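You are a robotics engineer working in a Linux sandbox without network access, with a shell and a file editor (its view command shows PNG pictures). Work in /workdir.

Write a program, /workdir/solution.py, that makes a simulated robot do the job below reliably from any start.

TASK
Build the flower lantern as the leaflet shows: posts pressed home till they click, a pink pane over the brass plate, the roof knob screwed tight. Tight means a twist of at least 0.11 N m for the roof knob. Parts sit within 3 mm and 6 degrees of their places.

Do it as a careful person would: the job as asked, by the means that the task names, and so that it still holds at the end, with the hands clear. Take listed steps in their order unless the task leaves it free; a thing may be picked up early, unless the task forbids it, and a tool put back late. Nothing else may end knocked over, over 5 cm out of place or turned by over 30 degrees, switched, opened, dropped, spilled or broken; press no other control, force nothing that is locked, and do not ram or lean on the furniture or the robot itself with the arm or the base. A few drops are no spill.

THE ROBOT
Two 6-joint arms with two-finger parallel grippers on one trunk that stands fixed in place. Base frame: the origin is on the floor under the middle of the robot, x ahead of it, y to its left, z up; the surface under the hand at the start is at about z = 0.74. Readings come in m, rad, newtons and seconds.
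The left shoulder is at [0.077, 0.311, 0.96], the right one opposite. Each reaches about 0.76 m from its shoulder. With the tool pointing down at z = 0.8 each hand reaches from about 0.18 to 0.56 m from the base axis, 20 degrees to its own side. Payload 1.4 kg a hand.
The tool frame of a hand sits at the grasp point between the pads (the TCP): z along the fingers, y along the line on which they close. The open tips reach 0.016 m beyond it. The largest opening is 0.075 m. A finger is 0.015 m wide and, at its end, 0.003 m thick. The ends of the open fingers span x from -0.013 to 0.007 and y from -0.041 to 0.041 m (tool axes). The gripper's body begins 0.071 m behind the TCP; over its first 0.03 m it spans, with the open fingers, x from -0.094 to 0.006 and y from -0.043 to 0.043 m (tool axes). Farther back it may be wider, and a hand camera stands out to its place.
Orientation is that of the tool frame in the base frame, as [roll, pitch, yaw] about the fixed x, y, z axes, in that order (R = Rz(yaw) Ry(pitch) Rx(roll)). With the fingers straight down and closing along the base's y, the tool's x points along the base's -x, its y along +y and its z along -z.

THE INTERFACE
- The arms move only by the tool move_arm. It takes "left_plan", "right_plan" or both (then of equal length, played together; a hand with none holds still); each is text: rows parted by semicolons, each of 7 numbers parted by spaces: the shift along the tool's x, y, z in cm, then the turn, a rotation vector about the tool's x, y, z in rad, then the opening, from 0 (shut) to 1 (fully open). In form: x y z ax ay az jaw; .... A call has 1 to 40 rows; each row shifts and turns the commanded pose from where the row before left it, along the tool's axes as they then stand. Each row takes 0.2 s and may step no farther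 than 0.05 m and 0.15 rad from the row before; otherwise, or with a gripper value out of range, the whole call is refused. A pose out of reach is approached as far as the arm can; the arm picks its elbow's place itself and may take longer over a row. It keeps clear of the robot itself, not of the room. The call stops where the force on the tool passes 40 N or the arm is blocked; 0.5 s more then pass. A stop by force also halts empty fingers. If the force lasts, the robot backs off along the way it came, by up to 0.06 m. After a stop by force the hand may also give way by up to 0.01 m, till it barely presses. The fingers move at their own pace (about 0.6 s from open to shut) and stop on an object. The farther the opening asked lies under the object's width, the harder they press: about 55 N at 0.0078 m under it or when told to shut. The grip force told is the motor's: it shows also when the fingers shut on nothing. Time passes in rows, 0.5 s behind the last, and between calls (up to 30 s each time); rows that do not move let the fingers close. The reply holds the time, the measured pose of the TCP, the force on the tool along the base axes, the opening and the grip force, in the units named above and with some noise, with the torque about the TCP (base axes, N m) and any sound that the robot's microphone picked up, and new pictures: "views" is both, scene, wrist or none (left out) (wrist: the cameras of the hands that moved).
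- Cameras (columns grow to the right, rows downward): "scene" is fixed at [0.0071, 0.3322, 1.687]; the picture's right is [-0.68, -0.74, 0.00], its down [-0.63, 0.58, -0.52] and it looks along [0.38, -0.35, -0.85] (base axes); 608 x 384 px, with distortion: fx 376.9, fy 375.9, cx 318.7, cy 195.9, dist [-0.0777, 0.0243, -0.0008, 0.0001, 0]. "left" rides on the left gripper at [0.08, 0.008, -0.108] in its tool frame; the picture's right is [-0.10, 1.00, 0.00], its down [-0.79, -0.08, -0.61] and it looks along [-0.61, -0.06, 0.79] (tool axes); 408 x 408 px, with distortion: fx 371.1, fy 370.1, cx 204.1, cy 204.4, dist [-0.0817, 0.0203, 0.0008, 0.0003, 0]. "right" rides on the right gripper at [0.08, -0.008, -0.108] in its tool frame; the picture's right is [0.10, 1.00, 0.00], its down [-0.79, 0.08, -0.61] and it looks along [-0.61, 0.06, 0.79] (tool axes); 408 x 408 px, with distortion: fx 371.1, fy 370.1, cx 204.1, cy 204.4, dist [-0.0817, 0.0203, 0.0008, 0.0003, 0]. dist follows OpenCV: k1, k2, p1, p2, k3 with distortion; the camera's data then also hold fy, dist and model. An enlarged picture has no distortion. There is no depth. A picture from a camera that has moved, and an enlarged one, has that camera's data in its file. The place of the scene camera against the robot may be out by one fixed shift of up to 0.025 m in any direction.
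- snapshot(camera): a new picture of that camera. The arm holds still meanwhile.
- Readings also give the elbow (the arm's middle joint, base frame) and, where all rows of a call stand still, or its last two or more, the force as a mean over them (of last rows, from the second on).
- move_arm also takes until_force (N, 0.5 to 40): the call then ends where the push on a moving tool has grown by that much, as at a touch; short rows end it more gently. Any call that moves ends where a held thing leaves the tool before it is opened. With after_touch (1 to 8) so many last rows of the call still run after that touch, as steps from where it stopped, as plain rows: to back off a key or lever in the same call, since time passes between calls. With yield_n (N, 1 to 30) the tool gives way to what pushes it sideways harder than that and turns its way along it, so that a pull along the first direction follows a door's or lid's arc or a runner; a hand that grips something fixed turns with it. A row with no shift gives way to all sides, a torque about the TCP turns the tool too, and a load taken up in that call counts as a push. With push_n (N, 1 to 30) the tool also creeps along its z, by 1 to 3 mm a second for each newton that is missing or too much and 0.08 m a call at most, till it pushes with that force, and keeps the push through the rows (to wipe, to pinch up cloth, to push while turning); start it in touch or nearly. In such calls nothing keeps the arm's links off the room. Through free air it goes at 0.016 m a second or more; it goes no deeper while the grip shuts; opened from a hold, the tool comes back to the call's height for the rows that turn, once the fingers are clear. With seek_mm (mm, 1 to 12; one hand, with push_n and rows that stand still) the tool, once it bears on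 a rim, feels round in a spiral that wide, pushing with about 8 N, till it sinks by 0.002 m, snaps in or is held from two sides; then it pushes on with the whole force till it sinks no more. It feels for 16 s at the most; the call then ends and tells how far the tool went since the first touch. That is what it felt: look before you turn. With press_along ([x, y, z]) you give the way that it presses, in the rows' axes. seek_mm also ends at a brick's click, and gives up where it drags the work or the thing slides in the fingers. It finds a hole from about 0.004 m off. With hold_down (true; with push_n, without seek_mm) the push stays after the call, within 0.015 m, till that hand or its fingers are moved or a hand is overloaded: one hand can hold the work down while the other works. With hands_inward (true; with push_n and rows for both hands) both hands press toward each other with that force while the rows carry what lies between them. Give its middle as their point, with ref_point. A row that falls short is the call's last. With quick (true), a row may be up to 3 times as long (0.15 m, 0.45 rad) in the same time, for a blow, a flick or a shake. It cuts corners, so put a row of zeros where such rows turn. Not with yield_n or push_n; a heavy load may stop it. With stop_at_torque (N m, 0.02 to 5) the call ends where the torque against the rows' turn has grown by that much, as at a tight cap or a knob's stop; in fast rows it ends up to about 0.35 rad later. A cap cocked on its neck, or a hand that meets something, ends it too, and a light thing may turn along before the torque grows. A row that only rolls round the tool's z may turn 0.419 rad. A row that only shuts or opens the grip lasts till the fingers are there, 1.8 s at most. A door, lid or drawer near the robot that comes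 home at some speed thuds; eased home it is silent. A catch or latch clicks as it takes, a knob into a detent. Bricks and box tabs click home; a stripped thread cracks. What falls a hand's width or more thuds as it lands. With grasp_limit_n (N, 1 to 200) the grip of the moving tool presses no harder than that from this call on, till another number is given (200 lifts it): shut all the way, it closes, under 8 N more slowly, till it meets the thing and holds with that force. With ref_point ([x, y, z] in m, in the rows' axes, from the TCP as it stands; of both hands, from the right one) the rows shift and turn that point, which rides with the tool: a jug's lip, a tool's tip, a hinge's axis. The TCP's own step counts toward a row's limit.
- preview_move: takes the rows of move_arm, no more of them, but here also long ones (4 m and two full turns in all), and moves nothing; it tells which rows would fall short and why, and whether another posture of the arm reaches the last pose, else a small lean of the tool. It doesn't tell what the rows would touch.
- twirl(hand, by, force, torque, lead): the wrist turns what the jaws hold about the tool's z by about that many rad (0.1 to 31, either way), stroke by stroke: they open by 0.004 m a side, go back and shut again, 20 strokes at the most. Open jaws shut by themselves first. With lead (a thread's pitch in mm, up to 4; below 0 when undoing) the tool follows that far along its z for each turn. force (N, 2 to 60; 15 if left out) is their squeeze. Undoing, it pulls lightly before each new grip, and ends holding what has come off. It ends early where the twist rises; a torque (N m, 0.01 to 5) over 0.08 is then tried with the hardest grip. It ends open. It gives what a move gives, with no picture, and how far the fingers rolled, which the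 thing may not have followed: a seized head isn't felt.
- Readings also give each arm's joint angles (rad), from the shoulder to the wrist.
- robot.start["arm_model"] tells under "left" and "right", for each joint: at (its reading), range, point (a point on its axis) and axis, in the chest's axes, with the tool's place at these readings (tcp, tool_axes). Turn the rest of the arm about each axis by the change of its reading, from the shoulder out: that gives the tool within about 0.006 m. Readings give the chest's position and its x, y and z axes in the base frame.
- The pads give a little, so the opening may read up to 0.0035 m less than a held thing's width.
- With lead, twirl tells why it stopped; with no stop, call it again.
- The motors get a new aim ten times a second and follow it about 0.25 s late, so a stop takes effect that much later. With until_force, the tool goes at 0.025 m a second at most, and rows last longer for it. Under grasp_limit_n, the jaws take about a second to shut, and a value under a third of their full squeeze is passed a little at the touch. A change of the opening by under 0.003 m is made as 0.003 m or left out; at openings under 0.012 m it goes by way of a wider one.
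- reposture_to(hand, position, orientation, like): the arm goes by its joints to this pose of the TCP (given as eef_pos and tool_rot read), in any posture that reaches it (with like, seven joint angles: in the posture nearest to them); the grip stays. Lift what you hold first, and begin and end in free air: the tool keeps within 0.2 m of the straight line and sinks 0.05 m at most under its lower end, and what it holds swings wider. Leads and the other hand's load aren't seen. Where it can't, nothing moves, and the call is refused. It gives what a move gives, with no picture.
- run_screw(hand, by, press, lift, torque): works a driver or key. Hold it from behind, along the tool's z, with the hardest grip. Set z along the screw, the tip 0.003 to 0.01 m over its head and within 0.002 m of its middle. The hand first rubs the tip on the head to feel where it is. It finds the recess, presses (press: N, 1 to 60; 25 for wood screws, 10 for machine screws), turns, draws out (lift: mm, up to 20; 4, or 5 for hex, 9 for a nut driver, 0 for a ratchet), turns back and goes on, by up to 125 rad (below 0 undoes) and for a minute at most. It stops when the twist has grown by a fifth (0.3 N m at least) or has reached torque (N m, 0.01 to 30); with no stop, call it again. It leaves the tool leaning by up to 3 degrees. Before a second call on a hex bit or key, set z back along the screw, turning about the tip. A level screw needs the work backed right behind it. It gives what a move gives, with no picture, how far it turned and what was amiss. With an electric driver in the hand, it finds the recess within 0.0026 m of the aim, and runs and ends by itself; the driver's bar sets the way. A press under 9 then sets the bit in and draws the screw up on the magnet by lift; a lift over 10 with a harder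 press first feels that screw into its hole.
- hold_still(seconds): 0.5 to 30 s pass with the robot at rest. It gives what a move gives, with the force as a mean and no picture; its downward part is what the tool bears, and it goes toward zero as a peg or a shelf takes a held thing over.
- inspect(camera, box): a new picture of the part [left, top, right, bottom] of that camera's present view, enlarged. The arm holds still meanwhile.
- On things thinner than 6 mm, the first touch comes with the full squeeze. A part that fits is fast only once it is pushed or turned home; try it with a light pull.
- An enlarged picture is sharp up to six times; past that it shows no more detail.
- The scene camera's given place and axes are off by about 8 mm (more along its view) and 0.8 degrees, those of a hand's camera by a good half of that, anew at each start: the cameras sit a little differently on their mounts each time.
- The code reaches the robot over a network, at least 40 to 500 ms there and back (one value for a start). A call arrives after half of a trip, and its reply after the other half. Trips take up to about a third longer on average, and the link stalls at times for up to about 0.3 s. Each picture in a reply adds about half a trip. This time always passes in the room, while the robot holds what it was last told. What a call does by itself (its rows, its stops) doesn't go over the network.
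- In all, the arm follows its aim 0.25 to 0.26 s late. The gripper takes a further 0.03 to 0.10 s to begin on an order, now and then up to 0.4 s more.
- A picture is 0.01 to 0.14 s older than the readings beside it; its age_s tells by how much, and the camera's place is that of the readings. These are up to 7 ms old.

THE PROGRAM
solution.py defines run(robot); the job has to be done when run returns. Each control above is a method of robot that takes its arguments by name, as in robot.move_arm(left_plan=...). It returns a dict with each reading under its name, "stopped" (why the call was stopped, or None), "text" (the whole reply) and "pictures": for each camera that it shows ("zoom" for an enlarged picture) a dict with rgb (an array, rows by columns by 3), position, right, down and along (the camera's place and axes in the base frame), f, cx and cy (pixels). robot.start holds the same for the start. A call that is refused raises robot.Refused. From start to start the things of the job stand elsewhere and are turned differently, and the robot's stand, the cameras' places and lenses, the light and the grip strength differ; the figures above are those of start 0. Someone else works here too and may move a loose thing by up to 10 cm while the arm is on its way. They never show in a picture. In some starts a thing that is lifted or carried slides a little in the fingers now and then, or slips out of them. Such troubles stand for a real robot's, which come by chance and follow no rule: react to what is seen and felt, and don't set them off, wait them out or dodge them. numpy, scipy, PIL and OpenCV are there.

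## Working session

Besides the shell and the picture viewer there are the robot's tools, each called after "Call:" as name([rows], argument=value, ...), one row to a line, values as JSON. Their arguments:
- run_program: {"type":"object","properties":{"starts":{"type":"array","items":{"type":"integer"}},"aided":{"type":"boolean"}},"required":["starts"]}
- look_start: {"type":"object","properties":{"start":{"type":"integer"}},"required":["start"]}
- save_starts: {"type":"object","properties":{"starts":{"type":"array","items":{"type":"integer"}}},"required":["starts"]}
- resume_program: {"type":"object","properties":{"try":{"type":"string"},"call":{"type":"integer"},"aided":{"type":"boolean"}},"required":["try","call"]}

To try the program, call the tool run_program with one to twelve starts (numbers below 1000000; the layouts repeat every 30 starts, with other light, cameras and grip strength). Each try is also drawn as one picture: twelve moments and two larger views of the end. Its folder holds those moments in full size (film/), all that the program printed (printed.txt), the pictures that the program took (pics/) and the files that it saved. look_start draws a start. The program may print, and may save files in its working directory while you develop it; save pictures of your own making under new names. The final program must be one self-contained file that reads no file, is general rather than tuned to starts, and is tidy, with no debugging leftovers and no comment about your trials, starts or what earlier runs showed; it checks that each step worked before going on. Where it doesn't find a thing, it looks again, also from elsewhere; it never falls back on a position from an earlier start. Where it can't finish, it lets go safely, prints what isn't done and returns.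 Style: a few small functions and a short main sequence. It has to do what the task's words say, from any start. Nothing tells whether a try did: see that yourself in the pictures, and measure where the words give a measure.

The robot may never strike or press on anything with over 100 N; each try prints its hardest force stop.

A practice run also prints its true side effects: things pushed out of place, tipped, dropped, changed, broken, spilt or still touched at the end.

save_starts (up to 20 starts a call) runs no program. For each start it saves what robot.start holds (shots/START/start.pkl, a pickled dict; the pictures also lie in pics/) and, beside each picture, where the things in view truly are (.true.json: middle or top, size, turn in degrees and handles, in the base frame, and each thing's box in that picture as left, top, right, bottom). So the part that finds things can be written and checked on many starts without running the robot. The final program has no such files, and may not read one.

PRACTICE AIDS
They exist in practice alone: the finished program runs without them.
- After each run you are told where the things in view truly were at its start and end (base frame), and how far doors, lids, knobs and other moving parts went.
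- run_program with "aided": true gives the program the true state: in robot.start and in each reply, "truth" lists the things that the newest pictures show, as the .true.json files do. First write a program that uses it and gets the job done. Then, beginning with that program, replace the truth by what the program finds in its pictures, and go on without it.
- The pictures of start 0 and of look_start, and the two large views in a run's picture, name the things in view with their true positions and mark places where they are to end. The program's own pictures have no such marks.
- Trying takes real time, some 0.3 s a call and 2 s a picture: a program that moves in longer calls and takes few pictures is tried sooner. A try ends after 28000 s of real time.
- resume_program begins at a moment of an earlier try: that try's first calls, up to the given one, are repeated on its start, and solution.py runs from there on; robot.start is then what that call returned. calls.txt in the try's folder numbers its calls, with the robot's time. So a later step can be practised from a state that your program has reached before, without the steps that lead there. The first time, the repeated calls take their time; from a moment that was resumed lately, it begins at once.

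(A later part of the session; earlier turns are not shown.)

```bash
cd /workdir; cat src/m_handle.py
```

```text
# ---------------------------------------------------------------- handling

LEAD = 1 * MM / (2 * np.pi)  # how far the knob sinks for each radian
SNUG, TIGHT = 0.14, 0.21  # twists on the knob, in N m


def pick(world, arm, part, grasp, rise):
    """Looks at the part from close by, takes it and lifts it, unless the hand turns out to have no way in."""
    opening = min(part.width + GAP, OPEN)
    for _ in range(3):
        way_in, before = approach(world, arm, part.T @ grasp, opening, part, part.T), part.local
        if way_in is None:
            return False
        views = [] if in_sight(world, arm, way_in, part) else look_closely(world, part, 1)
        arm.jaw = opening
        travel(world, arm, way_in)
        if world.settle(views + world.look(arm).views, part, part.nearby()) < (0.3 if part.found_again else 0.5):
            part.local = before
            raise Trouble(f"the {part.name} is not where it was", part)
        if span(before, part.local) < 6 * MM:
            break
    arm.go(moved(part.T @ grasp, 2 * MM * EZ), stride=0.012)
    arm.steer(part.T @ grasp, within=0.7 * MM)
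    arm.grip(0)
    if abs(arm.opening - part.width + 1.2 * MM) > min(3.5 * MM, 0.4 * part.width):
        raise Trouble(f"the {part.name} was not caught", part)
    views, arm.held = world.look(arm).views, part
    part.hand_to(arm)
    centred = moved(part.local, -(part.local @ grasp)[1, 3] * EY)
    world.settle(views, part, [(centred, in_hand(arm, 0.7, 1.5, 1), 8, 0)])
    lift(world, arm, part.T[2, 3] + rise)
    return True


def lift(world, arm, height):
    """Draws the held part straight up to that height; one that comes out of a rack has to be seen there."""
    for _ in range(3):
        if arm.held.T[2, 3] < height - 6 * MM:
            arm.go(moved(arm.T, (height - arm.held.T[2, 3]) * EZ), stride=0.015)
            if arm.held in world.posts + world.panes:
                follow_hold(world, arm, arm.view(), carried=True)


def in_hand(arm, down, ahead, pitch):
    """The covariance of the held part's pose, if it may have slid down or ahead, or pitched between the pads."""
    pads = inv(arm.held.T) @ pose(apply(arm.T, 8 * MM * EZ), turn(heading(arm.T) * EZ))
    R, p = pads[:3, :3], pads[:3, 3]
    J = np.block([[R, np.cross(p, R.T).T], [np.zeros((3, 3)), R]]) * spread([ahead, 0.3, down], [0.3, pitch, 0.3])
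    return J @ J.T


def follow_hold(world, arm, view, carried):
    """Corrects the held part's pose if the picture shows that it has slid or pitched between the fingers."""
    part, before, tried = arm.held, arm.held.local, []
    play, cost = (in_hand(arm, 1, 1.2, 0.6), 0.6) if carried else (in_hand(arm, 0.5, 0.3, 0.2), 1.5)
    guesses = [(slide, play, (6, 2.5), cost * min(1, slide / 3) if slide > 0 else -slide / 2) for slide in np.arange(-3, 19, 1.5)]
    guesses += [(0, in_hand(arm, size, size / 2, size), (4 * size, 6, 2.5), 4.5 if pressing(arm) else 8) for size in (4, 10)]
    for slide, doubt, radii, handicap in guesses:
        part.local = moved(before, -slide * MM * arm.T[2, :3])
        fit = Fit({part: doubt}, world.things()).refine([view], world.with_load(part), radii)
        tried.append((fit.evidence() - handicap, part.local))
    part.local = max(tried, key=lambda entry: entry[0])[1]


def in_view(world, view, part):
    return len(view.visible(part, world.things())) > 15


def shiftable(world, view, seat):
    """How far the lantern, and the part that the seat is on, may have shifted, so far as the view can tell."""
    free = {part: part.doubt([0.5, 0.5, 0.1], 0.05, 0.5) for part in seat.chain()[1:2]}
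    free |= {world.base: world.base.doubt([1, 1, 0.01], 0.01, 1)}
    return {part: doubt * (1 if in_view(world, view, part) else 0.02) for part, doubt in free.items()}


def watch(world, arm, seat, close=False, carried=False):
    """Measures the held part against the lantern."""
    part, view = arm.held, arm.view()
    follow_hold(world, arm, view, carried)
    free = shiftable(world, view, seat) | {part: in_hand(arm, 0.3, 0.05, 0.3)}
    fit, base = world.look(arm, free, part if close else None, radius=8, view=view), world.base
    if close and seat.holder is base and in_view(world, view, base):
        shifts = [(moved(base.local, 1.5 * MM * np.r_[way, 0]), free[base], 3, 0.03) for way in ROUND[::4]]
        world.settle(fit.views, base, [(base.local, free[base], 3, 0), *shifts])
    return fit


def offset(part, seat):
    """How far the part's foot is beside its place, at the worst, and how high above it."""
    off = apply(part.T, part.foot) - apply(part.nearest_turn(seat.T), part.foot)
    return np.abs(off[:, :2] @ seat.T[:2, :2]).max(), off[:, 2].mean()


def over(arm, seat, height):
    """The hand's pose that holds its part at that height over the seat."""
    return moved(arm.held.nearest_turn(seat.T), height * EZ) @ inv(arm.held.local)


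def align(world, arm, seat):
    """Brings the part's foot just over the mouth of its seat; it stays above the seat's top till it is nearly in line."""
    part = arm.held
    for slack in np.linspace(0.6, 1.1, 5) * MM:
        height = (seat.depth if offset(part, seat)[0] < 2 * MM else seat.top) + 2.5 * MM
        arm.steer(over(arm, seat, height), apply(part.local, part.foot))
        watch(world, arm, seat, close=True)
        beside, above = offset(part, seat)
        if beside < slack and 1 * MM < above - seat.depth < 7 * MM:
            return


def push_down(arm, force, seconds, **options):
    way = arm.reading_for(moved(arm.T, -0.02 * EZ))[:3, 3] - arm.reading[:3, 3]
    arm.send(arm.still(round(seconds / 0.2)), push_n=force, press_along=list(unit(way) @ arm.reading[:3, :3]), **options)


def pressing(arm):
    return arm.force[2] > 4.5


def lift_out(world, arm, seat, what_happened):
    """Lifts the part clear of its seat, and returns the trouble that it had there."""
    arm.go(over(arm, seat, seat.top + 8 * MM), stride=0.012)
    return Trouble(f"the {arm.held.name} {what_happened}", world.base, seat.holder, arm.held)


def enter(world, arm, seat):
    """Gets the part's foot into the mouth of its seat. Where it meets the rim, that tells how far off the foot is."""
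    part = arm.held
    for attempt in range(5):
        align(world, arm, seat)
        for _ in range(3):
            push_down(arm, 5, 1, **{"seek_mm": 4} if attempt and part not in world.panes else {})
            if pressing(arm) or part.clicked or 15 * MM < offset(part, seat)[1] < seat.depth - seat.bite - 2 * MM:
                break
        watch(world, arm, seat)
        above = offset(part, seat)[1] - seat.depth
        if above < -seat.bite or part.clicked:
            return
        if pressing(arm) and above < 4 * MM:
            sight = apply(part.T, part.foot).mean(0) - (arm.T @ arm.mount)[:3, 3]
            part.local = inv(arm.T) @ moved(part.T, -(above + 0.5 * MM) / sight[2] * sight)
        ease(arm)
        arm.go(moved(arm.T, 3 * MM * EZ))
    raise lift_out(world, arm, seat, "did not go into its place")


def sink(world, arm, seat):
    """Lowers the part in its guides till it stands."""
    part = arm.held
    for force in (5, 5, 5, 5, 8, 8):
        beside, height = offset(part, seat)
        if height > 15 * MM and arm.force[2] > 12:
            raise lift_out(world, arm, seat, "jammed on its way down")
        elif height > 15 * MM:
            arm.steer(over(arm, seat, max(height - 30 * MM, 8 * MM)), within=0.8 * MM)
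            watch(world, arm, seat)
        elif part.clicked or height < 4 * MM and (pressing(arm) or beside > 4 * MM):
            return
        elif height < -10 * MM:
            raise lift_out(world, arm, seat, "found nothing to stand on")
        else:
            push_down(arm, force, 0.8 + max(height, 0) / 0.008)


def ease(arm):
    """Takes the pressure off."""
    for _ in range(4):
        if arm.force[2] > 3.5:
            arm.go(moved(arm.T, (arm.force[2] - 1) / 3000 * EZ))


def draw_back(world, arm, part):
    back = approach(world, arm, arm.T, arm.jaw, part, part.T)
    arm.go(moved(arm.T, -0.04 * arm.T[:3, 2]) if back is None else back, stride=0.012)


def let_go(arm):
    ease(arm)
    arm.grip(arm.forget().width + GAP)


def release(world, arm, seat):
    """Lets go, draws back, and sees how the part stands. One that has clicked is in its place."""
    part = arm.held
    let_go(arm)
    draw_back(world, arm, part)
    view = arm.view()
    world.look(arm, shiftable(world, view, seat), radius=8, view=view)
    part.hand_to(seat.holder)
    beside = inv(seat.T) @ part.T
    level = seat.local @ upright(*beside[:2, 3], 0, yaw_of(beside))
    proud = 1 if part in world.posts else 0.1
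    guesses = [(level, part.doubt([2, 2, proud], 0.1, 2), 12, 0), (part.local, part.doubt(3, 3, 3), 12, 0.12)]
    if part.clicked:
        world.settle([view], part, [(seat.local, part.doubt(0.3, 0.1, 0.3), 4, 0)])
        part.local = part.local if in_place(part, seat) else seat.local
    elif world.settle([view], part, guesses if lean_of(seat.T) < 10 * DEG else part.nearby()) < 0.35:
        raise Trouble(f"the {part.name} is not where it was put", *world.with_load(part))


def press_home(world, post, seat):
    """Takes the post anew with the wrist straight above it, and pushes harder and harder till it clicks."""
    arm, grasp, _, _ = next_move(world, post, seat, 0, holds([[42], [56], [72]], [15, 10, 20]))
    if arm.held or pick(world, arm, post, grasp, 0):
        start = arm.T
        for force in (8, 12, 16, 20, 25, 30):
            if not post.clicked and math.dist(arm.T[:2, 3], start[:2, 3]) < 4 * MM:
                push_down(arm, force, 1)
        release(world, arm, seat)
    if not post.clicked:
        raise Trouble("a post did not click", post)


def carry(world, part, seat, rise=0.02, last_holds=None):
    """Brings the part to just above its seat, putting it down on the way if need be; returns the arm that holds it."""
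    for _ in range(7):
        arm, grasp, target, goal = next_move(world, part, seat, rise, last_holds or part.holds)
        if arm.held or pick(world, arm, part, grasp, rise):
            travel(world, arm, moved(goal, (target.top + 8 * MM) * EZ) @ inv(part.local))
            fit = watch(world, arm, target, carried=True)
            for under in target.chain()[1:]:
                if fit.support(under)[1] > 40 and fit.share(under) < (0.15 if under.found_again else 0.3):
                    raise Trouble(f"the {under.name} is not where it was", world.base, under)
            if target is seat:
                return arm
            set_down(world, arm, target)
    raise Trouble(f"the {part.name} could not be brought to its place", part)


def set_down(world, arm, seat):
    """Puts the held part into its seat; on the mat it is righted again if the touch has pushed the hand aside."""
    if seat.depth:
        enter(world, arm, seat)
        sink(world, arm, seat)
    else:
        arm.steer(over(arm, seat, 3 * MM), within=1.5 * MM)
        sink(world, arm, seat)
        arm.steer(over(arm, seat, offset(arm.held, seat)[1] + MM), within=2 * MM)
    release(world, arm, seat)


def roll(arm, knob, angle, step, **options):
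    """Turns the hand about the knob's axis, following its thread; tells whether that was stopped."""
    axis, before = pose(knob.T[:3, 3]), swing_of(arm, arm.T)
    goals = [axis @ upright(0, 0, LEAD * a, a) @ inv(axis) @ arm.T
             for a in np.linspace(0, angle, 2 + int(abs(angle) / step))[1:]]
    stopped = arm.go(*goals, **options)
    if arm.jaw == 0:
        knob.local = moved(knob.local, LEAD * (swing_of(arm, arm.T) - before) * EZ)
    return bool(stopped)


def regrip(world, arm, knob, seat):
    """Opens, turns back, looks at the knob on its stud and takes it anew; returns the gap under it."""
    arm.grip(knob.width + GAP)
    roll(arm, knob, seat.swing - swing_of(arm, arm.T), 10 * DEG)
    view = arm.view()
    free = shiftable(world, view, seat) | {world.roof: world.roof.doubt([0.5, 0.5, 0.1], 0.05, 2)}
    fit = world.look(arm, free | {knob: knob.doubt([0.1, 0.1, 0.5], 0.01, 0)}, view=view)
    if min(fit.share(knob), fit.share(world.roof)) < 0.4:
        raise Trouble("the knob or the roof has come out of its place", world.base, world.roof, knob)
    return knob.local[2, 3] - seat.local[2, 3]


def put_on_stud(world, arm, seat, grasp):
    """Sees how the knob sits in the fingers, now that it shows against the roof, and stands it on its stud."""
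    knob = arm.held
    knob.local = pose(inv(grasp)[:3, 3], knob.local[:3, :3])
    guesses = [(moved(knob.local, [ahead * MM, 0, down * MM]), in_hand(arm, 2, 2, 0.5), 6, 0.004 * np.hypot(ahead, down))
               for ahead in range(-9, 10, 3) for down in range(0, 16, 3)]
    world.settle([arm.view()], knob, guesses)
    enter(world, arm, seat)
    if offset(knob, seat)[1] < 3 * MM:
        raise lift_out(world, arm, seat, "missed its stud")


def screw_on(world, seat):
    """Stands the knob on its stud and turns it, stroke by stroke, till it is down and a fresh grip finds it tight."""
    knob, grasp, down = world.knob, holds([[12]], [0])[0], False
    if knob.holder not in world.arms and math.dist(knob.T[:3, 3], seat.T[:3, 3]) < 10 * MM:
        arm = next_move(world, knob, seat, 0, [grasp])[0]
        if not pick(world, arm, knob, inv(knob.T) @ upright(*knob.T[:3, 3], bearing(arm, knob.T) + seat.swing) @ grasp, 0):
            raise NoWay("no hand can get at the knob", knob)
    else:
        arm = carry(world, knob, seat, last_holds=[grasp])
        put_on_stud(world, arm, seat, grasp)
    arm.held, knob.holder, knob.local = None, seat.holder, moved(seat.local, offset(knob, seat)[1] * EZ)
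    for _ in range(22):
        if down:
            arm.go(moved(arm.T, -1.5 * MM * EZ))
            stopped = roll(arm, knob, -30 * DEG, 1.5 * DEG, stop_at_torque=TIGHT)
        else:
            stopped = roll(arm, knob, -seat.swing - swing_of(arm, arm.T), 10 * DEG, stop_at_torque=SNUG)
        gap = regrip(world, arm, knob, seat)
        if down and stopped and gap < 0.7 * MM:
            return draw_back(world, arm, knob)
        down = stopped and gap < 1.2 * MM
        arm.steer(upright(*knob.T[:3, 3], bearing(arm, knob.T) + seat.swing) @ grasp, within=0.6 * MM)
        arm.grip(0)
    raise Trouble("the knob is not tight", knob)


def in_place(part, seat):
    miss = inv(part.nearest_turn(seat.T)) @ part.T
    within = 3.5 * MM if seat.holder else 10 * MM
    return (not isinstance(part.holder, Arm) and np.linalg.norm(miss[:3, 3]) < within
            and np.linalg.norm(turn_vector(miss)) < 5 * DEG)


def put_in(world, part, seat, rise=0.02):
    """Puts the part on its seat, unless it is there, and sees that it is."""
    part.seat = seat
    if not in_place(part, seat):
        for other in [arm.held for arm in world.arms if arm.held not in (part, None)]:
            set_aside(world, other, other.T[:2, 3])
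        set_down(world, carry(world, part, seat, rise, part.fitting), seat)
    if not in_place(part, seat):
        raise Trouble(f"the {part.name} does not sit in its place", part)
    part.hand_to(seat.holder)
    part.fitted = bool(seat.holder)


def set_aside(world, part, near, suits=lambda place: True):
    """Stands the part on a free place that suits, if an arm can get at it."""
    for place in [place for place in free_places(world, part, near, 0.015) if suits(place)][:9:2]:
        with suppress(NoWay):
            seat = Seat(upright(*place), play=8)
            return set_down(world, carry(world, part, seat), seat)


def recover(world, doubted):
    """Finds the parts that are in doubt, and puts back those that have come out of their places in the lantern.

    One that a hand still holds is put down, to be taken anew.
    """
    held = [part for part in doubted if part.holder in world.arms]
    lying = [part for part in world.things() if part in doubted and part not in held]
    for part in lying:
        part.found_again = True
    for arm in free_arms(world, 0):
        for part in [part for part in lying if math.dist(arm.T[:3, 3], apply(part.T, part.centre)) < 0.07][:1]:
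            arm.grip(max(part.width + GAP, arm.jaw))
            draw_back(world, arm, part)
    search(world, lying, ROUNDS)
    for part in held:
        if part not in world.panes:
            set_aside(world, part, part.T[:2, 3])
            search(world, [] if part.holder else [part], ROUNDS)
    for part in lying + held:
        if part.fitted:
            put_in(world, part, part.seat)


def insist(world, step):
    """Takes the step; after a trouble, it looks anew and tries again."""
    troubles, doubted = [], set()
    while True:
        try:
            recover(world, doubted & set(world.things()))
            doubted.clear()
            return step(world)
        except Trouble as trouble:
            troubles.append(str(trouble))
            if troubles.count(str(trouble)) > 3 or len(troubles) > 9:
                raise
            doubted.update(trouble.parts)
            print(f"Trying again, as {trouble}.")
```

```bash
cd /workdir; cat src/k_plan.py src/h_parts.py
```

```text
# ---------------------------------------------------------------- planning

GAP = 16 * MM


def between(a, b, share):
    return pose(a[:3, 3] + share * (b[:3, 3] - a[:3, 3]), a[:3, :3] @ turn(share * turn_vector(inv(a) @ b)))


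def span(a, b):
    """How far the hand's parts move, roughly, between two poses."""
    return math.dist(a[:3, 3], b[:3, 3]) + 0.12 * math.acos(max(-1, min(1, (np.vdot(a[:3, :3], b[:3, :3]) - 1) / 2)))


def heading(T):
    return np.arctan2(-T[0, 1], T[1, 1])


def bearing(arm, T):
    toward = T[:2, 3] - arm.shoulder[:2]
    return np.arctan2(toward[1], toward[0])


def swing_of(arm, T):
    """How far the hand is turned from the way that its arm points."""
    return wrap(heading(T) - bearing(arm, T), 2 * np.pi)


def room(world, T, opening, but=(), load=None):
    """The room round the hand at pose T, and round the points of its load (given in the hand's frame).

    The hand's body keeps farther from the frame and the roof once they lie loose on the posts.
    """
    points, radii = HAND_BALLS[:, :3] + np.outer(HAND_BALLS[:, 4], EY * opening / 2), HAND_BALLS[:, 3]
    if load is not None:
        points, radii = np.r_[points, load], np.r_[radii, np.zeros(len(load))]
    points, top = apply(T, points), [part for part in (world.frame, world.roof) if part.fitted and part not in but]
    return min(clearance(points, radii, [world.room, *world.things(*but)]),
               clearance(points[radii > 0], radii[radii > 0] + 20 * MM, top))


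def within_reach(world, arm, T, slack=0.3 * MM):
    """Whether the arm gets its hand to that pose with its forearm clear of things."""
    if np.linalg.norm(T[:3, 3] - arm.shoulder) > 0.8 or any(span(T, bar) < 0.03 - 6 * slack for bar in arm.barred):
        return False
    angles, short = arm.posture(T)
    reading, joints, _ = arm.joints.forward(angles)
    forearm = apply(arm.calibration.robot_on_board, np.linspace(joints[2], joints[3], 8))
    return (short < slack and reading[0, 3] > 0.205
            and clearance(apply(reading, HAND_BALLS[:, :3]), HAND_BALLS[:, 3], [world.stand]) > -slack
            and clearance(forearm, np.full(8, 0.05), world.things(arm.held)) > 0)


def approach(world, arm, T, opening, part, part_pose):
    """The pose from which the hand goes in to T, or to which it draws back, with nothing between its fingers; or None."""
    taken = world.with_load(part)
    ghosts = [Thing(thing.shape, part_pose @ inv(part.T) @ thing.T) for thing in taken]
    points = HAND_BALLS[:, :3] + np.outer(HAND_BALLS[:, 4], EY * part.width / 4)
    for way in (-T[:3, 2], unit(EZ - T[:3, 2]), EZ):
        for length in np.arange(0, 0.111, 0.01):
            back = moved(T, length * way)
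            if room(world, back, opening, taken) < min(1.2 * MM + 0.08 * length, 5 * MM):
                break
            if (length >= 0.03 and clearance(apply(back, points), HAND_BALLS[:, 3], ghosts) > 9 * MM
                    and room(world, back, 0, taken) > 3 * MM):
                if within_reach(world, arm, back):
                    return back
                break
    return None


def stance(world, arm, part, seat, grasp, above=0):
    """Of the part's turns on or above the seat, the handiest in which the arm can hold it and lift it out; or None."""
    options = [T for T in part.turned(moved(seat.T, above * EZ)) if (T @ grasp)[2, 2] < -0.3 and abs((T @ grasp)[2, 1]) < 0.35]
    shifts = [(seat.top + 8 * MM) * EZ, 0 * EZ, *(seat.play * way for way in (EX, -EX, EY, -EY) if seat.play)]
    for T in sorted(options, key=lambda T: abs(swing_of(arm, T @ grasp) - seat.swing)):
        hand = T @ grasp
        if (abs(swing_of(arm, hand)) < 2.5
                and all(room(world, hand, part.width + gap, world.with_load(part)) > 1.2 * MM for gap in (GAP, 0))
                and all(within_reach(world, arm, moved(hand, shift)) for shift in shifts)
                and approach(world, arm, hand, part.width + GAP, part, T) is not None):
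            return T
    return None


def vacant(world, place, half, but=()):
    """Whether a square of the mat is free of things."""
    ticks = np.linspace(-half, half, 2 + int(half / 0.005))
    points = np.array([[place[0] + x, place[1] + y, z * MM] for x in ticks for y in ticks for z in (2, 9)])
    return clearance(points, np.zeros(len(points)), world.things(*but)) > 0


def free_places(world, part, near, apart):
    """Places on the mat with room for a hand round the part, the nearest to a point first."""
    half, found = np.abs(part.shape.middle[:, :2]).max(), []
    grid = [np.array([x, y]) for x in np.arange(-0.165, 0.07, 0.02) for y in np.arange(-0.34, 0.35, 0.01)]
    for place in sorted(grid, key=lambda place: np.linalg.norm(place - near[:2])):
        if (on_mat(place + half * SQUARE).all() and all(math.dist(place, other) > apart for other in found)
                and vacant(world, place, max(half + 0.01, 0.047), [part])):
            found.append(place)
    return found


def rests(world, part):
    """Seats on which the part can be put down between the arms, to be taken anew or to be righted step by step."""
    places = free_places(world, part, apply(world.arms[0].calibration.robot_on_board, [0.34, 0, 0]), 0.05)
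    places = sorted(places, key=lambda place: math.dist(place, world.base.T[:2, 3]) < 0.18)[:16]
    poses = [upright(*place) for place in places if part not in world.panes]
    if part.tipping and lean_of(part.T) > 45 * DEG:
        poses += [upright(*place, 0, yaw * np.pi / 4) @ part.tipped(90) for place in places[:12] for yaw in range(8)]
    if part.tipping and lean_of(part.T) > 135 * DEG:
        poses += [upright(*place) @ part.tipped(180) for place in places]
    return [Seat(T, play=8) for T in poses]


def free_arms(world, y):
    return sorted((arm for arm in world.arms if not arm.held), key=lambda arm: abs(arm.shoulder[1] - y))


def next_move(world, part, seat, rise, last_holds):
    """The arm, its hold, the seat and the part's pose there for the first of the fewest moves to the seat."""
    start, stops = Seat(part.T, depth=rise / MM), rests(world, part)
    middle = (part.T[1, 3] + seat.T[1, 3]) / 2
    arms = [part.holder] if part.holder in world.arms else free_arms(world, middle)
    grasps = last_holds + [grasp for grasp in part.holds + part.tipping if not any(grasp is g for g in last_holds)]

    @cache
    def held_at(place, arm, index):
        return stance(world, arm, part, place, grasps[index])

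    @cache
    def move(source, target):
        for index in range(len(last_holds if target is seat else grasps)):
            for arm in arms:
                known, other = (target, source) if target is seat else (source, target)
                if held_at(known, arm, index) is not None and held_at(other, arm, index) is not None:
                    shift = inv(start.T) @ held_at(source, arm, index)
                    return arm, shift @ grasps[index], target, held_at(target, arm, index) @ inv(shift)
        return None

    if part.holder in arms:
        for above, target in product((0, 4 * MM), [seat, *stops]):
            goal = stance(world, part.holder, part, target, inv(part.local), above)
            if goal is not None:
                return part.holder, inv(part.local), target, goal
    elif move(start, seat):
        return move(start, seat)
    first_moves, queue = {}, [] if part.holder in arms else [start]
    for source in queue:
        for stop in stops:
            if stop not in first_moves and move(source, stop):
                first_moves[stop] = first_moves.get(source) or move(source, stop)
                queue.append(stop)
                if move(stop, seat):
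                    return first_moves[stop]
    raise NoWay(f"no arm can bring the {part.name} to its place", part)


def choose_site(world):
    """A place for the base that both arms reach, and at which the right hand can turn the knob from straight above."""
    x, shoulder = MAT_MIDDLE[0] - MAT_HALF[0] + 0.07, world.arms[1].shoulder
    first = shoulder[1] + np.sqrt(max(0.35 ** 2 - (x - shoulder[0]) ** 2, 0.1 ** 2))
    places = [(x, y) for y in np.arange(first, min(first - MM, shoulder[1] + 0.14), -0.01)]
    movable = [world.base, world.cup, world.candle, world.knob]
    free = [place for half in (0.11, 0.095, 0.08) for place in places if vacant(world, place, half, movable)]
    return Seat(upright(*(free + places)[0]))


def exits(arm, end):
    """Poses above and beside one end of a route, by way of which the hand may get out into the open."""
    inward = unit((arm.shoulder - end[:3, 3]) * [1, 1, 0])
    sideways = [0 * EX, 0.05 * inward, 0.11 * inward, -0.08 * EX, -0.16 * EX, 0.07 * EY, -0.07 * EY]
    return [moved(end, up * EZ + shift) for up in (0, 0.03, 0.06, 0.1, 0.14, 0.18, 0.22) for shift in sideways]


def route(world, arm, goal):
    """Poses that take the hand and its load out into the open, round everything known, and in to the goal.

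    Each comes twice, so that the arm pauses there and cuts no corner.
    """
    start, opening, but = arm.T, max(arm.jaw, arm.opening), world.with_load(arm)
    load = np.concatenate([apply(inv(start) @ thing.T, thing.shape.middle) for thing in but]) if but else None
    least = {end: room(world, T, opening, but, load) for end, T in ((0, start), (-1, goal))}
    middle = (start[1, 3] + goal[1, 3]) / 2
    hubs = [hand_pose([arm.shoulder[0] + 0.28, middle, z], np.arctan2(middle - arm.shoulder[1], 0.28), 0.2) for z in (0.2, 0.26)]
    poses = [start, *exits(arm, start), *hubs, *exits(arm, goal), goal]
    count = len(poses) // 2 - 2

    def cost(path):
        """The path's length, and more if it stays low at an end near things, where the arm may trail into them."""
        low = [least[end] < 0.02 and poses[via][2, 3] <= poses[end][2, 3] for end, via in ((0, path[1]), (-1, path[-2]))]
        return sum(span(poses[a], poses[b]) for a, b in zip(path, path[1:])) + 0.25 * sum(low)

    @cache
    def free(a, b, margin, growth=0):
        """Whether a leg has that much room. One that leads out from an end must gain room at the rate given."""
        shares = sorted(np.linspace(0, 1, int(span(poses[a], poses[b]) / 0.015) + 2), key=lambda share: -abs(share - 0.5))
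        way = [between(poses[a], poses[b], share) for share in shares]
        needed = (min(margin, least[a] - MM + growth * span(T, poses[a])) if growth else margin for T in way)
        return (all(room(world, T, opening, but, load) > need for T, need in zip(way, needed))
                and all(span(T, start) < 0.03 or within_reach(world, arm, T, 5 * MM) for T in way))

    paths = sorted(([0, 1 + a, *hub, -2 - b, -1] for a in range(count) for b in range(count)
                    for hub in ([], [count + 1], [count + 2])), key=cost)
    for margin, growth in product(np.array([28, 14, 8, 4]) * MM, (0.2, 0.1, 0.03)):
        for path in paths:
            if (free(0, path[1], min(margin, growth / 14), growth) and free(-1, path[-2], min(margin, growth / 14), growth)
                    and all(free(a, b, margin) for a, b in zip(path[1:-2], path[2:-1]))):
                return [poses[b] for a, b in zip(path, path[1:]) if span(poses[a], poses[b]) > 0.1 * MM for _ in range(2)]
    raise NoWay(f"the {arm.side} arm found no free way")


# ---------------------------------------------------------------- the parts

# Tints, as weights of the logarithms of red, green and blue.
BROWN, WHITE, PINK, BRASS = np.array([[1, -1.5, 0.5], [0, 0, 0.4], [1, -1, 0], [0, 1, -1]])
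TILTS = (10, 0, 20, 30, -10, 40, -20, 50, -30, 60, 70)


def hold(tilt, height, x=0, y=0, yaw=0, reach=7):
    """The hand's pose on a part, with the fingertips reaching beyond a point of it (mm and degrees)."""
    return hand_pose(np.array([x, y, height]) * MM, yaw * DEG, tilt * DEG) @ pose((reach - 16) * MM * EZ)


def holds(places, tilts=TILTS):
    """Holds at each tilt and place: how low on the part the fingertips come, then x, y and yaw."""
    return [hold(tilt, lowest + 7 * (np.cos(tilt * DEG) + abs(np.sin(tilt * DEG))), *place)
            for tilt in tilts for lowest, *place in places]


def tipping_holds(height):
    """Holds with which a part can be laid down or stood up."""
    return [hold(tilt, height, reach=reach) for reach in (8, 4)
            for tilt in (-40, 50, -50, 40, -130, 140, -140, 130, -80, 100, -170)]


class Part(Thing):
    """A part of the kit. It looks the same after each of `turns` equal turns about its upright.

    Its body is `width` wide between the fingers and `height` high; its `foot` points go into its seat first (mm).
    `tips` maps the angles at which it can rest tipped over to how much better it must fit them than upright.
    It is fitted with the hand tilted by less than `steepest` degrees, since a tilted wrist gives way under a push.
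    """

    def __init__(self, name, shape, turns, width, height, holds, tipping=(), tips=(), foot=((0, 0, 0),), local=None,
                 tint=None, steepest=90):
        super().__init__(shape, local, name=name)
        self.turns, self.width, self.centre, self.foot = turns, width * MM, height / 2 * MM * EZ, np.array(foot) * MM
        self.holds, self.tipping, self.tips, self.tint = holds, list(tipping), dict(tips), tint
        self.fitting = [grasp for grasp in holds if np.pi - lean_of(grasp) < steepest * DEG]
        self.clicked = self.fitted = self.found_again = False
        self.origin = self.seat = Seat(local)

    def turned(self, T):
        return [T @ upright(0, 0, 0, 2 * np.pi * k / self.turns) for k in range(self.turns)]

    def nearest_turn(self, T, like=None):
        """Of the poses that look like T, the one that is turned most like the part, or like another pose."""
        yaw = yaw_of(inv(T) @ (self.T if like is None else like))
        return T @ upright(0, 0, 0, yaw if self.turns > 4 else yaw - wrap(yaw, 2 * np.pi / self.turns))

    def tipped(self, degrees):
        """Its pose when it is tipped over by that much, resting on a level with its middle over the origin."""
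        T = pose(R=turn(degrees * DEG * EY))
        return moved(T, -np.r_[apply(T, self.centre)[:2], apply(T, self.shape.middle)[:, 2].min()])

    def doubt(self, shift, lean, twist):
        """The covariance of its pose if it may have shifted along the board's axes, leant and turned (mm, degrees)."""
        idle = self.turns > 4 and abs(self.T[2, 2]) > 0.8
        J = block_diag(*[self.T[:3, :3].T] * 2) * spread(shift, [lean, lean, 0.01 if idle else twist])
        return J @ J.T

    def nearby(self):
        """Guesses for its pose, if it may have shifted or leant a little."""
        shifts, doubt = np.r_[[[0, 0]], 3.5 * ROUND[::6], 8 * ROUND[::4]] * MM, self.doubt([3, 3, 0.5], 1.5, 3)
        return ([(moved(self.local, [x, y, 0]), doubt, 12, 4 * np.hypot(x, y)) for x, y in shifts]
                + [(self.local @ pose(R=turn(lean * DEG * EX)), doubt, 6, 0.02) for lean in (-2.5, 2.5)])

    def hand_to(self, holder):
        self.local, self.holder = inv(holder.T) @ self.T if holder else self.T, holder


class Seat(Thing):
    """A part's place, on another part or on the board, into which it goes down by `depth` (lengths in mm).

    The part is clear of all round it at the height `top`, and surely in the seat's mouth once it is `bite` deep.
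    The hand should come to it turned by `swing` from the way that its arm points, and reach `play` beyond it.
    """

    def __init__(self, local, holder=None, depth=0, top=0, bite=2.5, swing=0, play=0):
        super().__init__(None, local, holder)
        self.depth, self.top, self.bite = depth * MM, max(top, depth) * MM, bite * MM
        self.swing, self.play = swing, play * MM


def kit():
    posts = [Part("post", post_shape(), 4, 20, 110, holds([[56], [42], [72]]), tipping_holds(64), {90: 0.05},
                  local=upright(0.06, 0.15 + 0.06 * k), steepest=35) for k in range(4)]
    panes = [Part("pane", pane_shape(), 2, 3, 98, holds([[70, -8], [58, -18], [78], [82, 10]]),
                  foot=[[38, 0, 0], [-38, 0, 0]], local=upright(0.043, -0.15 - 0.06 * k)) for k in range(4)]
    base = Part("base", base_shape(), 1, 56, 24, holds([[25.5, 0, 0, yaw] for yaw in (0, 30, -30, 60, -60)]), local=np.eye(4))
    cup = Part("cup", cup_shape(), 24, 44, 20, holds([[8]]), tipping_holds(10), {90: 0.15, 180: 0.25})
    candle = Part("candle", candle_shape(), 24, 36, 44, holds([[21]]), tipping_holds(30), {90: 0.05}, tint=WHITE)
    frame = Part("frame", frame_shape(), 4, 29, 11, holds([[2, 0, 46.4], [2, 0, -46.4]]), foot=[[45, 45, 0], [45, -45, 0]])
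    roof = Part("roof", roof_shape(), 4, 28, 62, holds([[44, 0, 0, yaw] for yaw in (0, 30, -30)]))
    knob = Part("knob", knob_shape(), 24, 28, 28, holds([[10]]), tipping_holds(18), {64: 0.15, 90: 0.15, 180: 0.06},
                tint=BROWN)
    return posts, panes, [base, cup, candle, frame, roof, knob]


def on_mat(points):
    return (np.abs(np.asarray(points)[..., :2] - MAT_MIDDLE) < MAT_HALF).all(-1)
```

```bash
cd /workdir; cat src/l_find.py src/n_job.py src/i_world.py
```

```text
# ---------------------------------------------------------------- finding the parts

# Places from which to look: the hand's x, y and z on the board, and its heading.
LOOKOUTS = [(-0.06, 0.1, 0.21, 0), (-0.06, 0.3, 0.21, 0), (-0.14, 0.38, 0.22, 0), (-0.21, 0.3, 0.23, 0),
            (-0.14, 0.2, 0.22, 0), (-0.21, 0.1, 0.23, 0), (-0.14, 0.01, 0.22, 0)]
MORE_LOOKOUTS = [(-0.02, 0.02, 0.17, 0), (-0.02, 0.2, 0.17, 0), (-0.1, 0.42, 0.2, -25), (-0.18, 0.3, 0.18, -30),
                 (-0.18, 0.1, 0.18, 30)]
ROUNDS = [([], 0.35), (LOOKOUTS, 0.2), (MORE_LOOKOUTS, 0.1)]
AREA = np.array([[-0.236, -0.48], [0.19, 0.48]])
LEANS = np.array([pose()] + [pose(R=turn(angle * DEG * np.r_[way, 0])) for angle in (5, 10, 17, 26, 38, 50)
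                            for way in ROUND[::2]])


def travel(world, arm, goal):
    """Takes the hand to the goal, with the other arm out of the way."""
    for other in world.arms:
        home = other.calibration.robot_on_board @ other.home
        if other is not arm and span(other.T, home) > 0.05:
            other.go(*route(world, other, home))
    if arm.go(*route(world, arm, goal)):
        near = [part for part in world.loose if part in world.things() and math.dist(part.T[:3, 3], arm.T[:3, 3]) < 0.25]
        raise Trouble(f"the {arm.side} arm was stopped on its way", *(part for part in near if not part.holder))


def look_from(world, arm, poses):
    """A list with the picture from the first of the poses that the hand can get to, or an empty one."""
    goal = next((T for T in poses if within_reach(world, arm, T) and room(world, T, OPEN) > 0.02), None)
    with suppress(NoWay):
        if goal is not None:
            arm.jaw = OPEN
            travel(world, arm, goal)
            view, = world.look(arm).views
            view.local, view.holder = view.T, None
            return [view]
    return []


def look_round(world, lookouts):
    """Pictures from those lookouts, on either side of the board, that a hand can get to."""
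    views = []
    for side in (1, -1):
        for x, y, z, yaw in lookouts:
            poses = (hand_pose([x, side * y, z + up], side * yaw * DEG, tilt * DEG)
                     for up in (0, 0.04) for tilt in range(0, 30, 5))
            for arm in free_arms(world, side * (y + 0.1))[:1]:
                views += look_from(world, arm, poses)
    return views


def in_sight(world, arm, T, part):
    """Whether other things leave most of the part open to the camera of a hand at pose T."""
    others = world.things(*world.with_load(part))
    return hidden((T @ arm.mount)[:3, 3], apply(part.T, part.shape.middle), others).mean() < 0.5


def look_closely(world, part, count):
    """Up to so many pictures of the part, from different sides."""
    views, middle = [], apply(part.T, part.centre)
    middle[2] = max(apply(thing.T, thing.centre)[2] for thing in world.with_load(part))
    for arm in free_arms(world, middle[1]):
        for swing in np.array([0, 65, -65, 115, -115, 30, -30]) * DEG:
            poses = (hand_pose(middle, bearing(arm, part.T) + swing, tilt * DEG) @ pose(-far * EZ)
                     for far in (0.1, 0.12, 0.15, 0.19) for tilt in (20, 5, 35, -10))
            if len(views) < count:
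                views += look_from(world, arm, (T for T in poses if T[2, 3] > 0.105 and in_sight(world, arm, T, part)))
    return views


def resting(part, posture, xs, ys, things):
    """The poses in which the part, put down in that posture at each x and y, comes to rest on the things.

    It stays level where its middle is borne, and elsewhere leans so that its middle comes lowest.
    """
    points, step = apply(posture, part.shape.middle), xs[1] - xs[0]
    rim = int(np.linalg.norm(points, axis=1).max() / step) + 1
    wider = [axis[0] + step * np.arange(-rim, len(axis) + rim) for axis in (xs, ys)]
    table = np.stack(np.meshgrid(*wider, [-MAT_THICK], indexing="ij"), -1)
    ground = relief(1000 * EZ, table.reshape(-1, 3), things).reshape(table.shape[:2]).astype(np.float32)
    lifts = np.full((len(LEANS), len(xs), len(ys)), -1, np.float32)
    for lift, lean in zip(lifts, LEANS):
        leaning = apply(lean, points)
        leaning = leaning[np.argsort(-leaning[:, 2])]
        underside = dict(zip(map(tuple, (leaning[:, :2] / step).round().astype(int) + rim), leaning[:, 2].tolist()))
        for (i, j), z in underside.items():
            np.maximum(lift, ground[i:i + len(xs), j:j + len(ys)] - z, out=lift)
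    middles = [apply(lean @ posture, part.centre)[2] + 3 * MM * lean_of(lean) for lean in LEANS]
    lowest = (lifts.T + middles).T.argmin(0) * (ground[rim:-rim, rim:-rim] < lifts[0] - MM)
    poses = (LEANS @ posture)[lowest]
    poses[..., :3, 3] += np.dstack([*np.meshgrid(xs, ys, indexing="ij"), np.take_along_axis(lifts, lowest[None], 0)[0]])
    return poses.reshape(-1, 4, 4)


def likely_poses(world, views, part, tip, area, count):
    """The places in an area at which the part, tipped over by about that much, best explains the pictures' edges.

    Each is a score with the poses there and round about.
    """
    posture, known = part.tipped(tip), world.things(part)
    turns, size = 1 if tip == 90 else max(part.turns, 4), np.abs(apply(posture, part.shape.middle)[:, :2]).max()
    step, found = 0.007 if size > 0.04 else 0.004, []
    xs, ys = (np.arange(*ends, step) for ends in area.T)
    about = round(0.007 / step) * np.array([0, 1, -1, len(ys), -len(ys), len(ys) + 1, len(ys) - 1, 1 - len(ys), -1 - len(ys)])
    fields, tints = [edge_field(view, step / 0.0027, known) for view in views], []
    for view in views if part.tint is not None else []:
        bare = (view.heights([world.room, *known]) < 0).astype(np.float32)
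        tints.append(cv2.GaussianBlur(np.dstack([view.tinted(part.tint) * bare, bare]), (0, 0), 8))
    for yaw in [0] if turns > 4 else np.arange(-np.pi / turns, np.pi / turns, 0.007 / size):
        level = upright(0, 0, 0, yaw) @ posture
        poses = resting(part, level, xs, ys, known)
        middles, edges, tinted = poses[:, :3] @ np.r_[part.centre, 1], *np.zeros((2, 2, len(poses)))
        for view, field, tint in zip_longest(views, fields, tints):
            pixels = view.project(middles)
            seen = np.flatnonzero(view.inside(pixels, -20))
            edges[:, seen] += edge_scores(view, field, part.shape, poses[seen], 150)
            if tint is not None:
                tinted += tint[tuple(np.clip(pixels.astype(int), 0, view.size - 1).T[::-1])].T * view.inside(pixels)
        raised = np.clip((middles[:, 2] - apply(level, part.centre)[2]) / 0.02, 0, 1)
        scores = edges[0] / (edges[1] + 20) + 0.5 * tinted[0] / (tinted[1] + 1) - 0.25 * raised
        scores -= 0.15 * np.arccos(np.minimum(poses[:, 2, :3] @ level[2, :3], 1))
        found += [(scores[i], poses.take(i + about, 0, mode="clip")) for i in np.argsort(-scores)[:200]]
    best = []
    for score, poses in sorted(found, key=lambda entry: -entry[0]):
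        if len(best) < count and all(math.dist(poses[0, :3, 3], others[0, :3, 3]) > 0.02 for _, others in best):
            best.append((score, poses))
    return best


def spun(part, place, tip, handicap):
    """Guesses for the part on a level place, tipped over by that much and turned every way."""
    part.local = part.tipped(tip)
    angles = np.arange(0, 360 if tip % 180 else 360 / part.turns, 15) * DEG
    return [(place @ upright(0, 0, 0, angle) @ part.local, part.doubt([3, 3, 1], 3, 8), 7, handicap) for angle in angles]


def locate(world, views, part, seats):
    """Gives the part the pose that the pictures bear out best, on one of the seats or anywhere else.

    Returns its lead over the best pose elsewhere, and over the best in another posture.
    """
    def apart(T, other):
        return math.dist(apply(T, part.centre), apply(other, part.centre))

    def weigh(rough, guesses, holder=None):
        tried.append((rough, world.settle(views, part, guesses) + 0.03 * bool(holder), part.T, holder))

    tried = [(0.7, 0, pose([1, 1, 1]), None)]
    tips = {0: 0} | {tip: handicap * (0.4 if part.found_again else 1) for tip, handicap in part.tips.items()}
    for seat in seats:
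        part.holder, part.local = seat.holder, seat.local
        guesses = [(moved(seat.local, rise * EZ), part.doubt(2, 2, 3), 6, 0) for rise in np.arange(0, seat.depth + MM, 4 * MM)]
        weigh(0.5, guesses + part.nearby(), seat.holder)
        if (part.fitted or part is world.base) and tried[-1][1] > 0.48:
            return 1, 1
    for tip in [tip for tip in tips if tip % 90 == 0]:
        rough, fine, T, _ = max(tried, key=lambda entry: sum(entry[:2]))
        area = apply(T, part.centre)[:2] + [[-0.02], [0.02]] if rough + fine > 1.25 else AREA
        part.holder = part.local = None
        for rough, poses in likely_poses(world, views, part, tip, area, 4 if area is AREA else 1):
            part.local = poses[0]
            weigh(rough, [(T, part.doubt([4, 4, 1.5], 4, 5), radius, tips[tip] + 0.2 * abs(lean_of(T) - tip * DEG))
                          for T in poses for radius in (4, 9)])
    _, _, T, holder = max(tried[1:], key=lambda entry: sum(entry[:2]))
    ground = upright(*apply(T, part.centre)[:2], apply(T, part.shape.middle)[:, 2].min())
    for tip, rise in [(tip, 0) for tip in tips if tip % 180] + [(0, 0), (0, part.seat.depth)] * bool(holder):
        weigh(0, spun(part, moved(ground, rise * EZ), tip, tips[tip]), holder)
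    rated = [(fine + max(rough for rough, _, other, _ in tried if apart(T, other) < 0.015), T, holder)
             for _, fine, T, holder in tried]
    best, part.local, holder = max(rated[1:], key=lambda entry: entry[0])
    elsewhere = [score for score, T, _ in rated if apart(T, part.T) > 0.03]
    otherwise = [score for score, T, _ in rated if lean_of(inv(T) @ part.T) > 45 * DEG]
    part.hand_to(holder)
    return best - max(elsewhere), best - max([0, *otherwise])


def search(world, parts, rounds):
    """Looks for the parts, round by round; each round gives lookouts, and the lead that a find then needs."""
    views, missing = [], list(parts)
    for lookouts, enough in rounds:
        views += look_round(world, lookouts) if missing else []
        for part in list(missing):
            believed = Seat(part.local, part.holder)
            seats = [seat for seat in (believed, part.origin, part.seat)
                     if seat.local is not None and math.dist(seat.T[:2, 3], believed.T[:2, 3]) < 0.1]
            lead, clear = locate(world, views, part, seats) if lookouts else (0, 0)
            for _ in range(1 if lookouts else 2):
                if lead < 0.25 or clear < 0.15:
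                    views += look_closely(world, part, 3)
                    lead, clear = locate(world, views, part, seats)
            if lead > enough:
                missing.remove(part)
            else:
                part.local, part.holder = believed.local, believed.holder
    for part in missing:
        if part.local is None:
            raise Trouble(f"the {part.name} was not found")
    return views


def showing(world, views, tint, part, points):
    """How much of the tint the views show at those points of the part (mm)."""
    points = apply(part.T, np.array(points) * MM)
    return np.concatenate([[0], *(view.at(view.tinted(tint), points, world.things()) for view in views)]).mean()


def survey(world):
    """Finds the parts, and sorts the panes so that the pink ones go over the brass plate and across from it."""
    world.find_board()
    views = search(world, [world.base, world.roof, world.frame, world.candle, world.cup, world.knob], ROUNDS[1:])
    faces = [[x, y, z] for x in (-28, 28) for y in (-2, 2) for z in (40, 60, 80)]
    pink = sorted(world.panes, key=lambda pane: showing(world, views, PINK, pane, faces))[2:]
    plate = np.array([[-66.5, y, z] for y in (-12, 0, 12) for z in (9, 15)])
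    brass = [showing(world, views, BRASS, world.base, plate @ turn(k * np.pi / 2 * EZ)) for k in range(4)]
    pairs = [[pane for pane in world.panes if (pane in pink) == wanted] for wanted in (True, False)]
    if max(brass[1::2]) > max(0.3, *brass[::2]):
        pairs.reverse()
    world.panes = [pane for pair in zip(*pairs) for pane in pair]


# ---------------------------------------------------------------- the job

def lay_knob_ready(world, site):
    """Stands the knob where the lantern will neither be in its way nor hide it."""
    def suits(place, apart=0.195):
        return abs(place[1] - site[1]) > apart and place[0] < -0.04

    if not (suits(world.knob.T[:2, 3], 0.15) and lean_of(world.knob.T) < 20 * DEG):
        set_aside(world, world.knob, site - [0, 0.2], suits)


def fit_cup_and_candle(world):
    put_in(world, world.cup, Seat(upright(0, 0, DECK), world.base, 6))
    put_in(world, world.candle, Seat(upright(0, 0, 4 * MM), world.cup, 16))


def bring_base_near(world):
    seat = choose_site(world)
    site = seat.T[:2, 3]
    for part in (world.roof, world.frame):
        if not vacant(world, site, 0.078, world.things(part)):
            set_aside(world, part, part.T[:2, 3], lambda place: np.abs(place - site).max() > 0.17)
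    lay_knob_ready(world, site)
    put_in(world, world.base, seat, rise=0.012)
    lay_knob_ready(world, site)


def fit_posts(world):
    for post, (x, y) in zip(world.posts, [(1, -1), (1, 1), (-1, -1), (-1, 1)]):
        seat = Seat(upright(x * PITCH, y * PITCH, 14 * MM), world.base, 10)
        put_in(world, post, seat, rise=0.025)
        if not post.clicked:
            press_home(world, post, seat)


def fit_panes(world):
    for pane, (x, y) in zip(world.panes, [(1, 0), (0, 1), (-1, 0), (0, -1)]):
        seat = Seat(upright(x * PITCH, y * PITCH, DECK, x * np.pi / 2), world.base, 98, top=108, bite=5)
        put_in(world, pane, seat, rise=0.03)


def fit_frame_and_roof(world):
    lay_knob_ready(world, world.base.T[:2, 3])
    put_in(world, world.frame, Seat(upright(0, 0, 124 * MM), world.base, 8))
    put_in(world, world.roof, Seat(upright(0, 0, 4 * MM), world.frame, 7))


def fit_knob(world):
    seat = Seat(upright(0, 0, 61.6 * MM), world.roof, 8.4, bite=1.2, swing=95 * DEG)
    world.knob.seat = seat
    screw_on(world, seat)


def stand_clear(world, arm):
    """Puts down what the hand still holds, and takes it out of the way."""
    if arm.held:
        with suppress(Trouble):
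            set_aside(world, arm.held, arm.T[:2, 3])
    if part := arm.held:
        arm.go(moved(arm.T, -arm.T[2, 3] * EZ), until_force=8)
        let_go(arm)
        draw_back(world, arm, part)
    if arm.located:
        arm.go(*route(world, arm, arm.calibration.robot_on_board @ arm.home))


STEPS = {"finding the parts": survey, "cup and candle": fit_cup_and_candle, "setting the base near": bring_base_near,
         "posts": fit_posts, "panes": fit_panes, "frame and roof": fit_frame_and_roof, "knob": fit_knob}


def run(robot):
    world, left = World(robot), list(STEPS)
    try:
        for name, step in STEPS.items():
            insist(world, step)
            left.remove(name)
        print("The lantern is built.")
    except Exception as trouble:
        print(f"Stopped, as {trouble}. Not done: {', '.join(left)}.")
    for arm in sorted(world.arms, key=lambda arm: not arm.held):
        with suppress(Trouble, robot.Refused):
            stand_clear(world, arm)


# ---------------------------------------------------------------- knowing where things are

class World:
    """What is known of the board, the parts and the arms."""

    def __init__(self, robot):
        self.board, self.room = Thing(board_shape(), np.eye(4), name="board"), Thing(room_shape(), np.eye(4))
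        self.stand = Thing(stand_shape(), np.eye(4))
        self.arms = [Arm(robot, "left"), Arm(robot, "right")]
        self.posts, self.panes, self.loose = kit()
        self.base, self.cup, self.candle, self.frame, self.roof, self.knob = self.loose

    def things(self, *but):
        parts = [part for part in self.loose + self.posts + self.panes if all(node.local is not None for node in part.chain())]
        return [thing for thing in [self.board, *parts] if thing not in but]

    def with_load(self, *holders):
        """The parts among the holders, and those that ride on them."""
        return [thing for thing in self.things() if any(node in holders for node in thing.chain())]

    def place_over_grid(self, arm, view, doubt):
        """Places the hand by the mat's lines; of the whole squares that may be, it takes those that suit the picture."""
        expected, over_grid = arm.local, pose_over_grid(view)
        if over_grid is None:
            return False
        first = over_grid @ inv(arm.mount)
        shifts = np.array([[i, j, 0] for i in range(-7, 8) for j in range(-18, 19)]) * GRID
        astray = step_of(inv(expected) @ first) + np.c_[shifts @ expected[:3, :3], np.zeros_like(shifts)]
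        strain = (astray @ np.linalg.inv(doubt + np.diag(spread(2, 0.5) ** 2)) * astray).sum(1)
        shifts, arm.local = shifts[strain < min(strain.min() + 16, 50)], first
        lead, marks = 50 if len(shifts) > 30 else 25, self.things()
        if len(shifts) > 5:
            field, slides = edge_field(view), np.array([pose(-shift) for shift in shifts])
            agreeing, counted = sum(edge_scores(view, field, mark.shape, slides @ mark.T, 1500) for mark in marks)
            shifts = shifts[np.argsort(0.3 * counted - agreeing)[:5]]
        tried = []
        for shift in shifts:
            arm.local = moved(first, shift)
            hits, sought = Fit({arm: spread(8, 2)}, self.things()).refine([view], marks, (4, 2.5)).support(*marks)
            tried.append((hits - 0.4 * sought, arm.local))
        tried.sort(key=lambda entry: -entry[0])
        rivals = [score + lead for score, T in tried if np.linalg.norm(T[:3, 3] - tried[0][1][:3, 3]) > 0.01]
        found = bool(tried) and tried[0][0] > max([20] + rivals)
        arm.local = tried[0][1] if found else expected
        return found

    def look(self, arm, parts=None, close=None, radius=12, view=None):
        """Takes a picture, and enlarged ones of the foot of `close`, and fits the hand and the given parts to them.

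        `parts` maps each to how far it may be off. The fit's `anchored` tells whether the board was seen.
        """
        view, parts, doubt = view or arm.view(), parts or {}, arm.doubt()
        sought, fit = self.with_load(*parts), Fit({arm: doubt} | parts, self.things())
        fit.anchored = (np.diag(doubt) < spread(3, 0.9) ** 2).all() or self.place_over_grid(arm, view, doubt)
        if fit.anchored:
            fit.refine([view], [self.board], (8, 4, 2))
            fit.anchored = fit.support(self.board)[0] >= 12 and fit.share(self.board) > 0.4
        if not fit.anchored:
            fit.undo()
        anchors = [self.board] * int(fit.anchored)
        if parts:
            fit.refine([view], sought, np.geomspace(radius, 2.5, 3), anchors)
        closer = arm.close_views(view, apply(close.T, close.foot)) if close else []
        if closer:
            fit.refine([view, *closer], [*sought, *anchors], (5, 3))
        if fit.anchored or self.base in parts and fit.share(self.base) > 0.4:
            arm.learn(fit)
        fit.views = [view, *closer]
        return fit

    def stands_out(self, tints, part):
        """A bonus, from -0.15 to 0.15, for as much of the part as shows its tint in the views."""
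        middle, disc = apply(part.T, part.centre), part.width / 2 * np.r_[0.45 * ROUND, 0.8 * ROUND]
        values = [view.at(tint, middle + disc @ view.T[:3, :2].T, self.things(part)) for view, tint in tints.items()]
        return 0.3 * (np.concatenate([[0.5], *values]).mean() - 0.5)

    def settle(self, views, part, guesses):
        """Fits the part from each guess (pose, doubt, search radius, handicap); keeps the best and returns its score."""
        tried, tints = [], {view: view.tinted(part.tint) for view in views if part.tint is not None}
        for part.local, doubt, radius, handicap in guesses:
            fit = Fit({part: doubt}, self.things()).refine(views, self.with_load(part), np.geomspace(radius, 2.5, 3))
            tried.append((fit.share(*self.with_load(part)) + self.stands_out(tints, part) - handicap, part.local))
        score, part.local = max(tried, key=lambda entry: entry[0])
        return score

    def find_board(self):
        """Each hand looks over the middle of the table till it knows where it is on the board."""
        knowing = None
        for arm in self.arms:
            arm.go_by_readings(arm.home)
        for across, yaw in ((0.1, 0), (0.04, -12), (0.2, 0), (0.06, 15)):
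            for arm in self.arms:
                if arm.located:
                    continue
                arm.go_by_readings(hand_pose([0.28, arm.sign * across, 0.96], arm.sign * yaw * DEG, -5 * DEG))
                picture = arm.picture()
                if knowing:
                    arm.calibration.adopt_board(knowing.calibration)
                    arm.read(arm.reply)
                arm.located = arm.fit_mount(picture) and self.look(arm, view=View(picture, arm.mount, arm)).anchored
                knowing = arm if arm.located else knowing
                arm.go_by_readings(arm.home)
        if not all(arm.located for arm in self.arms):
            raise Trouble("the work board was not found")
```

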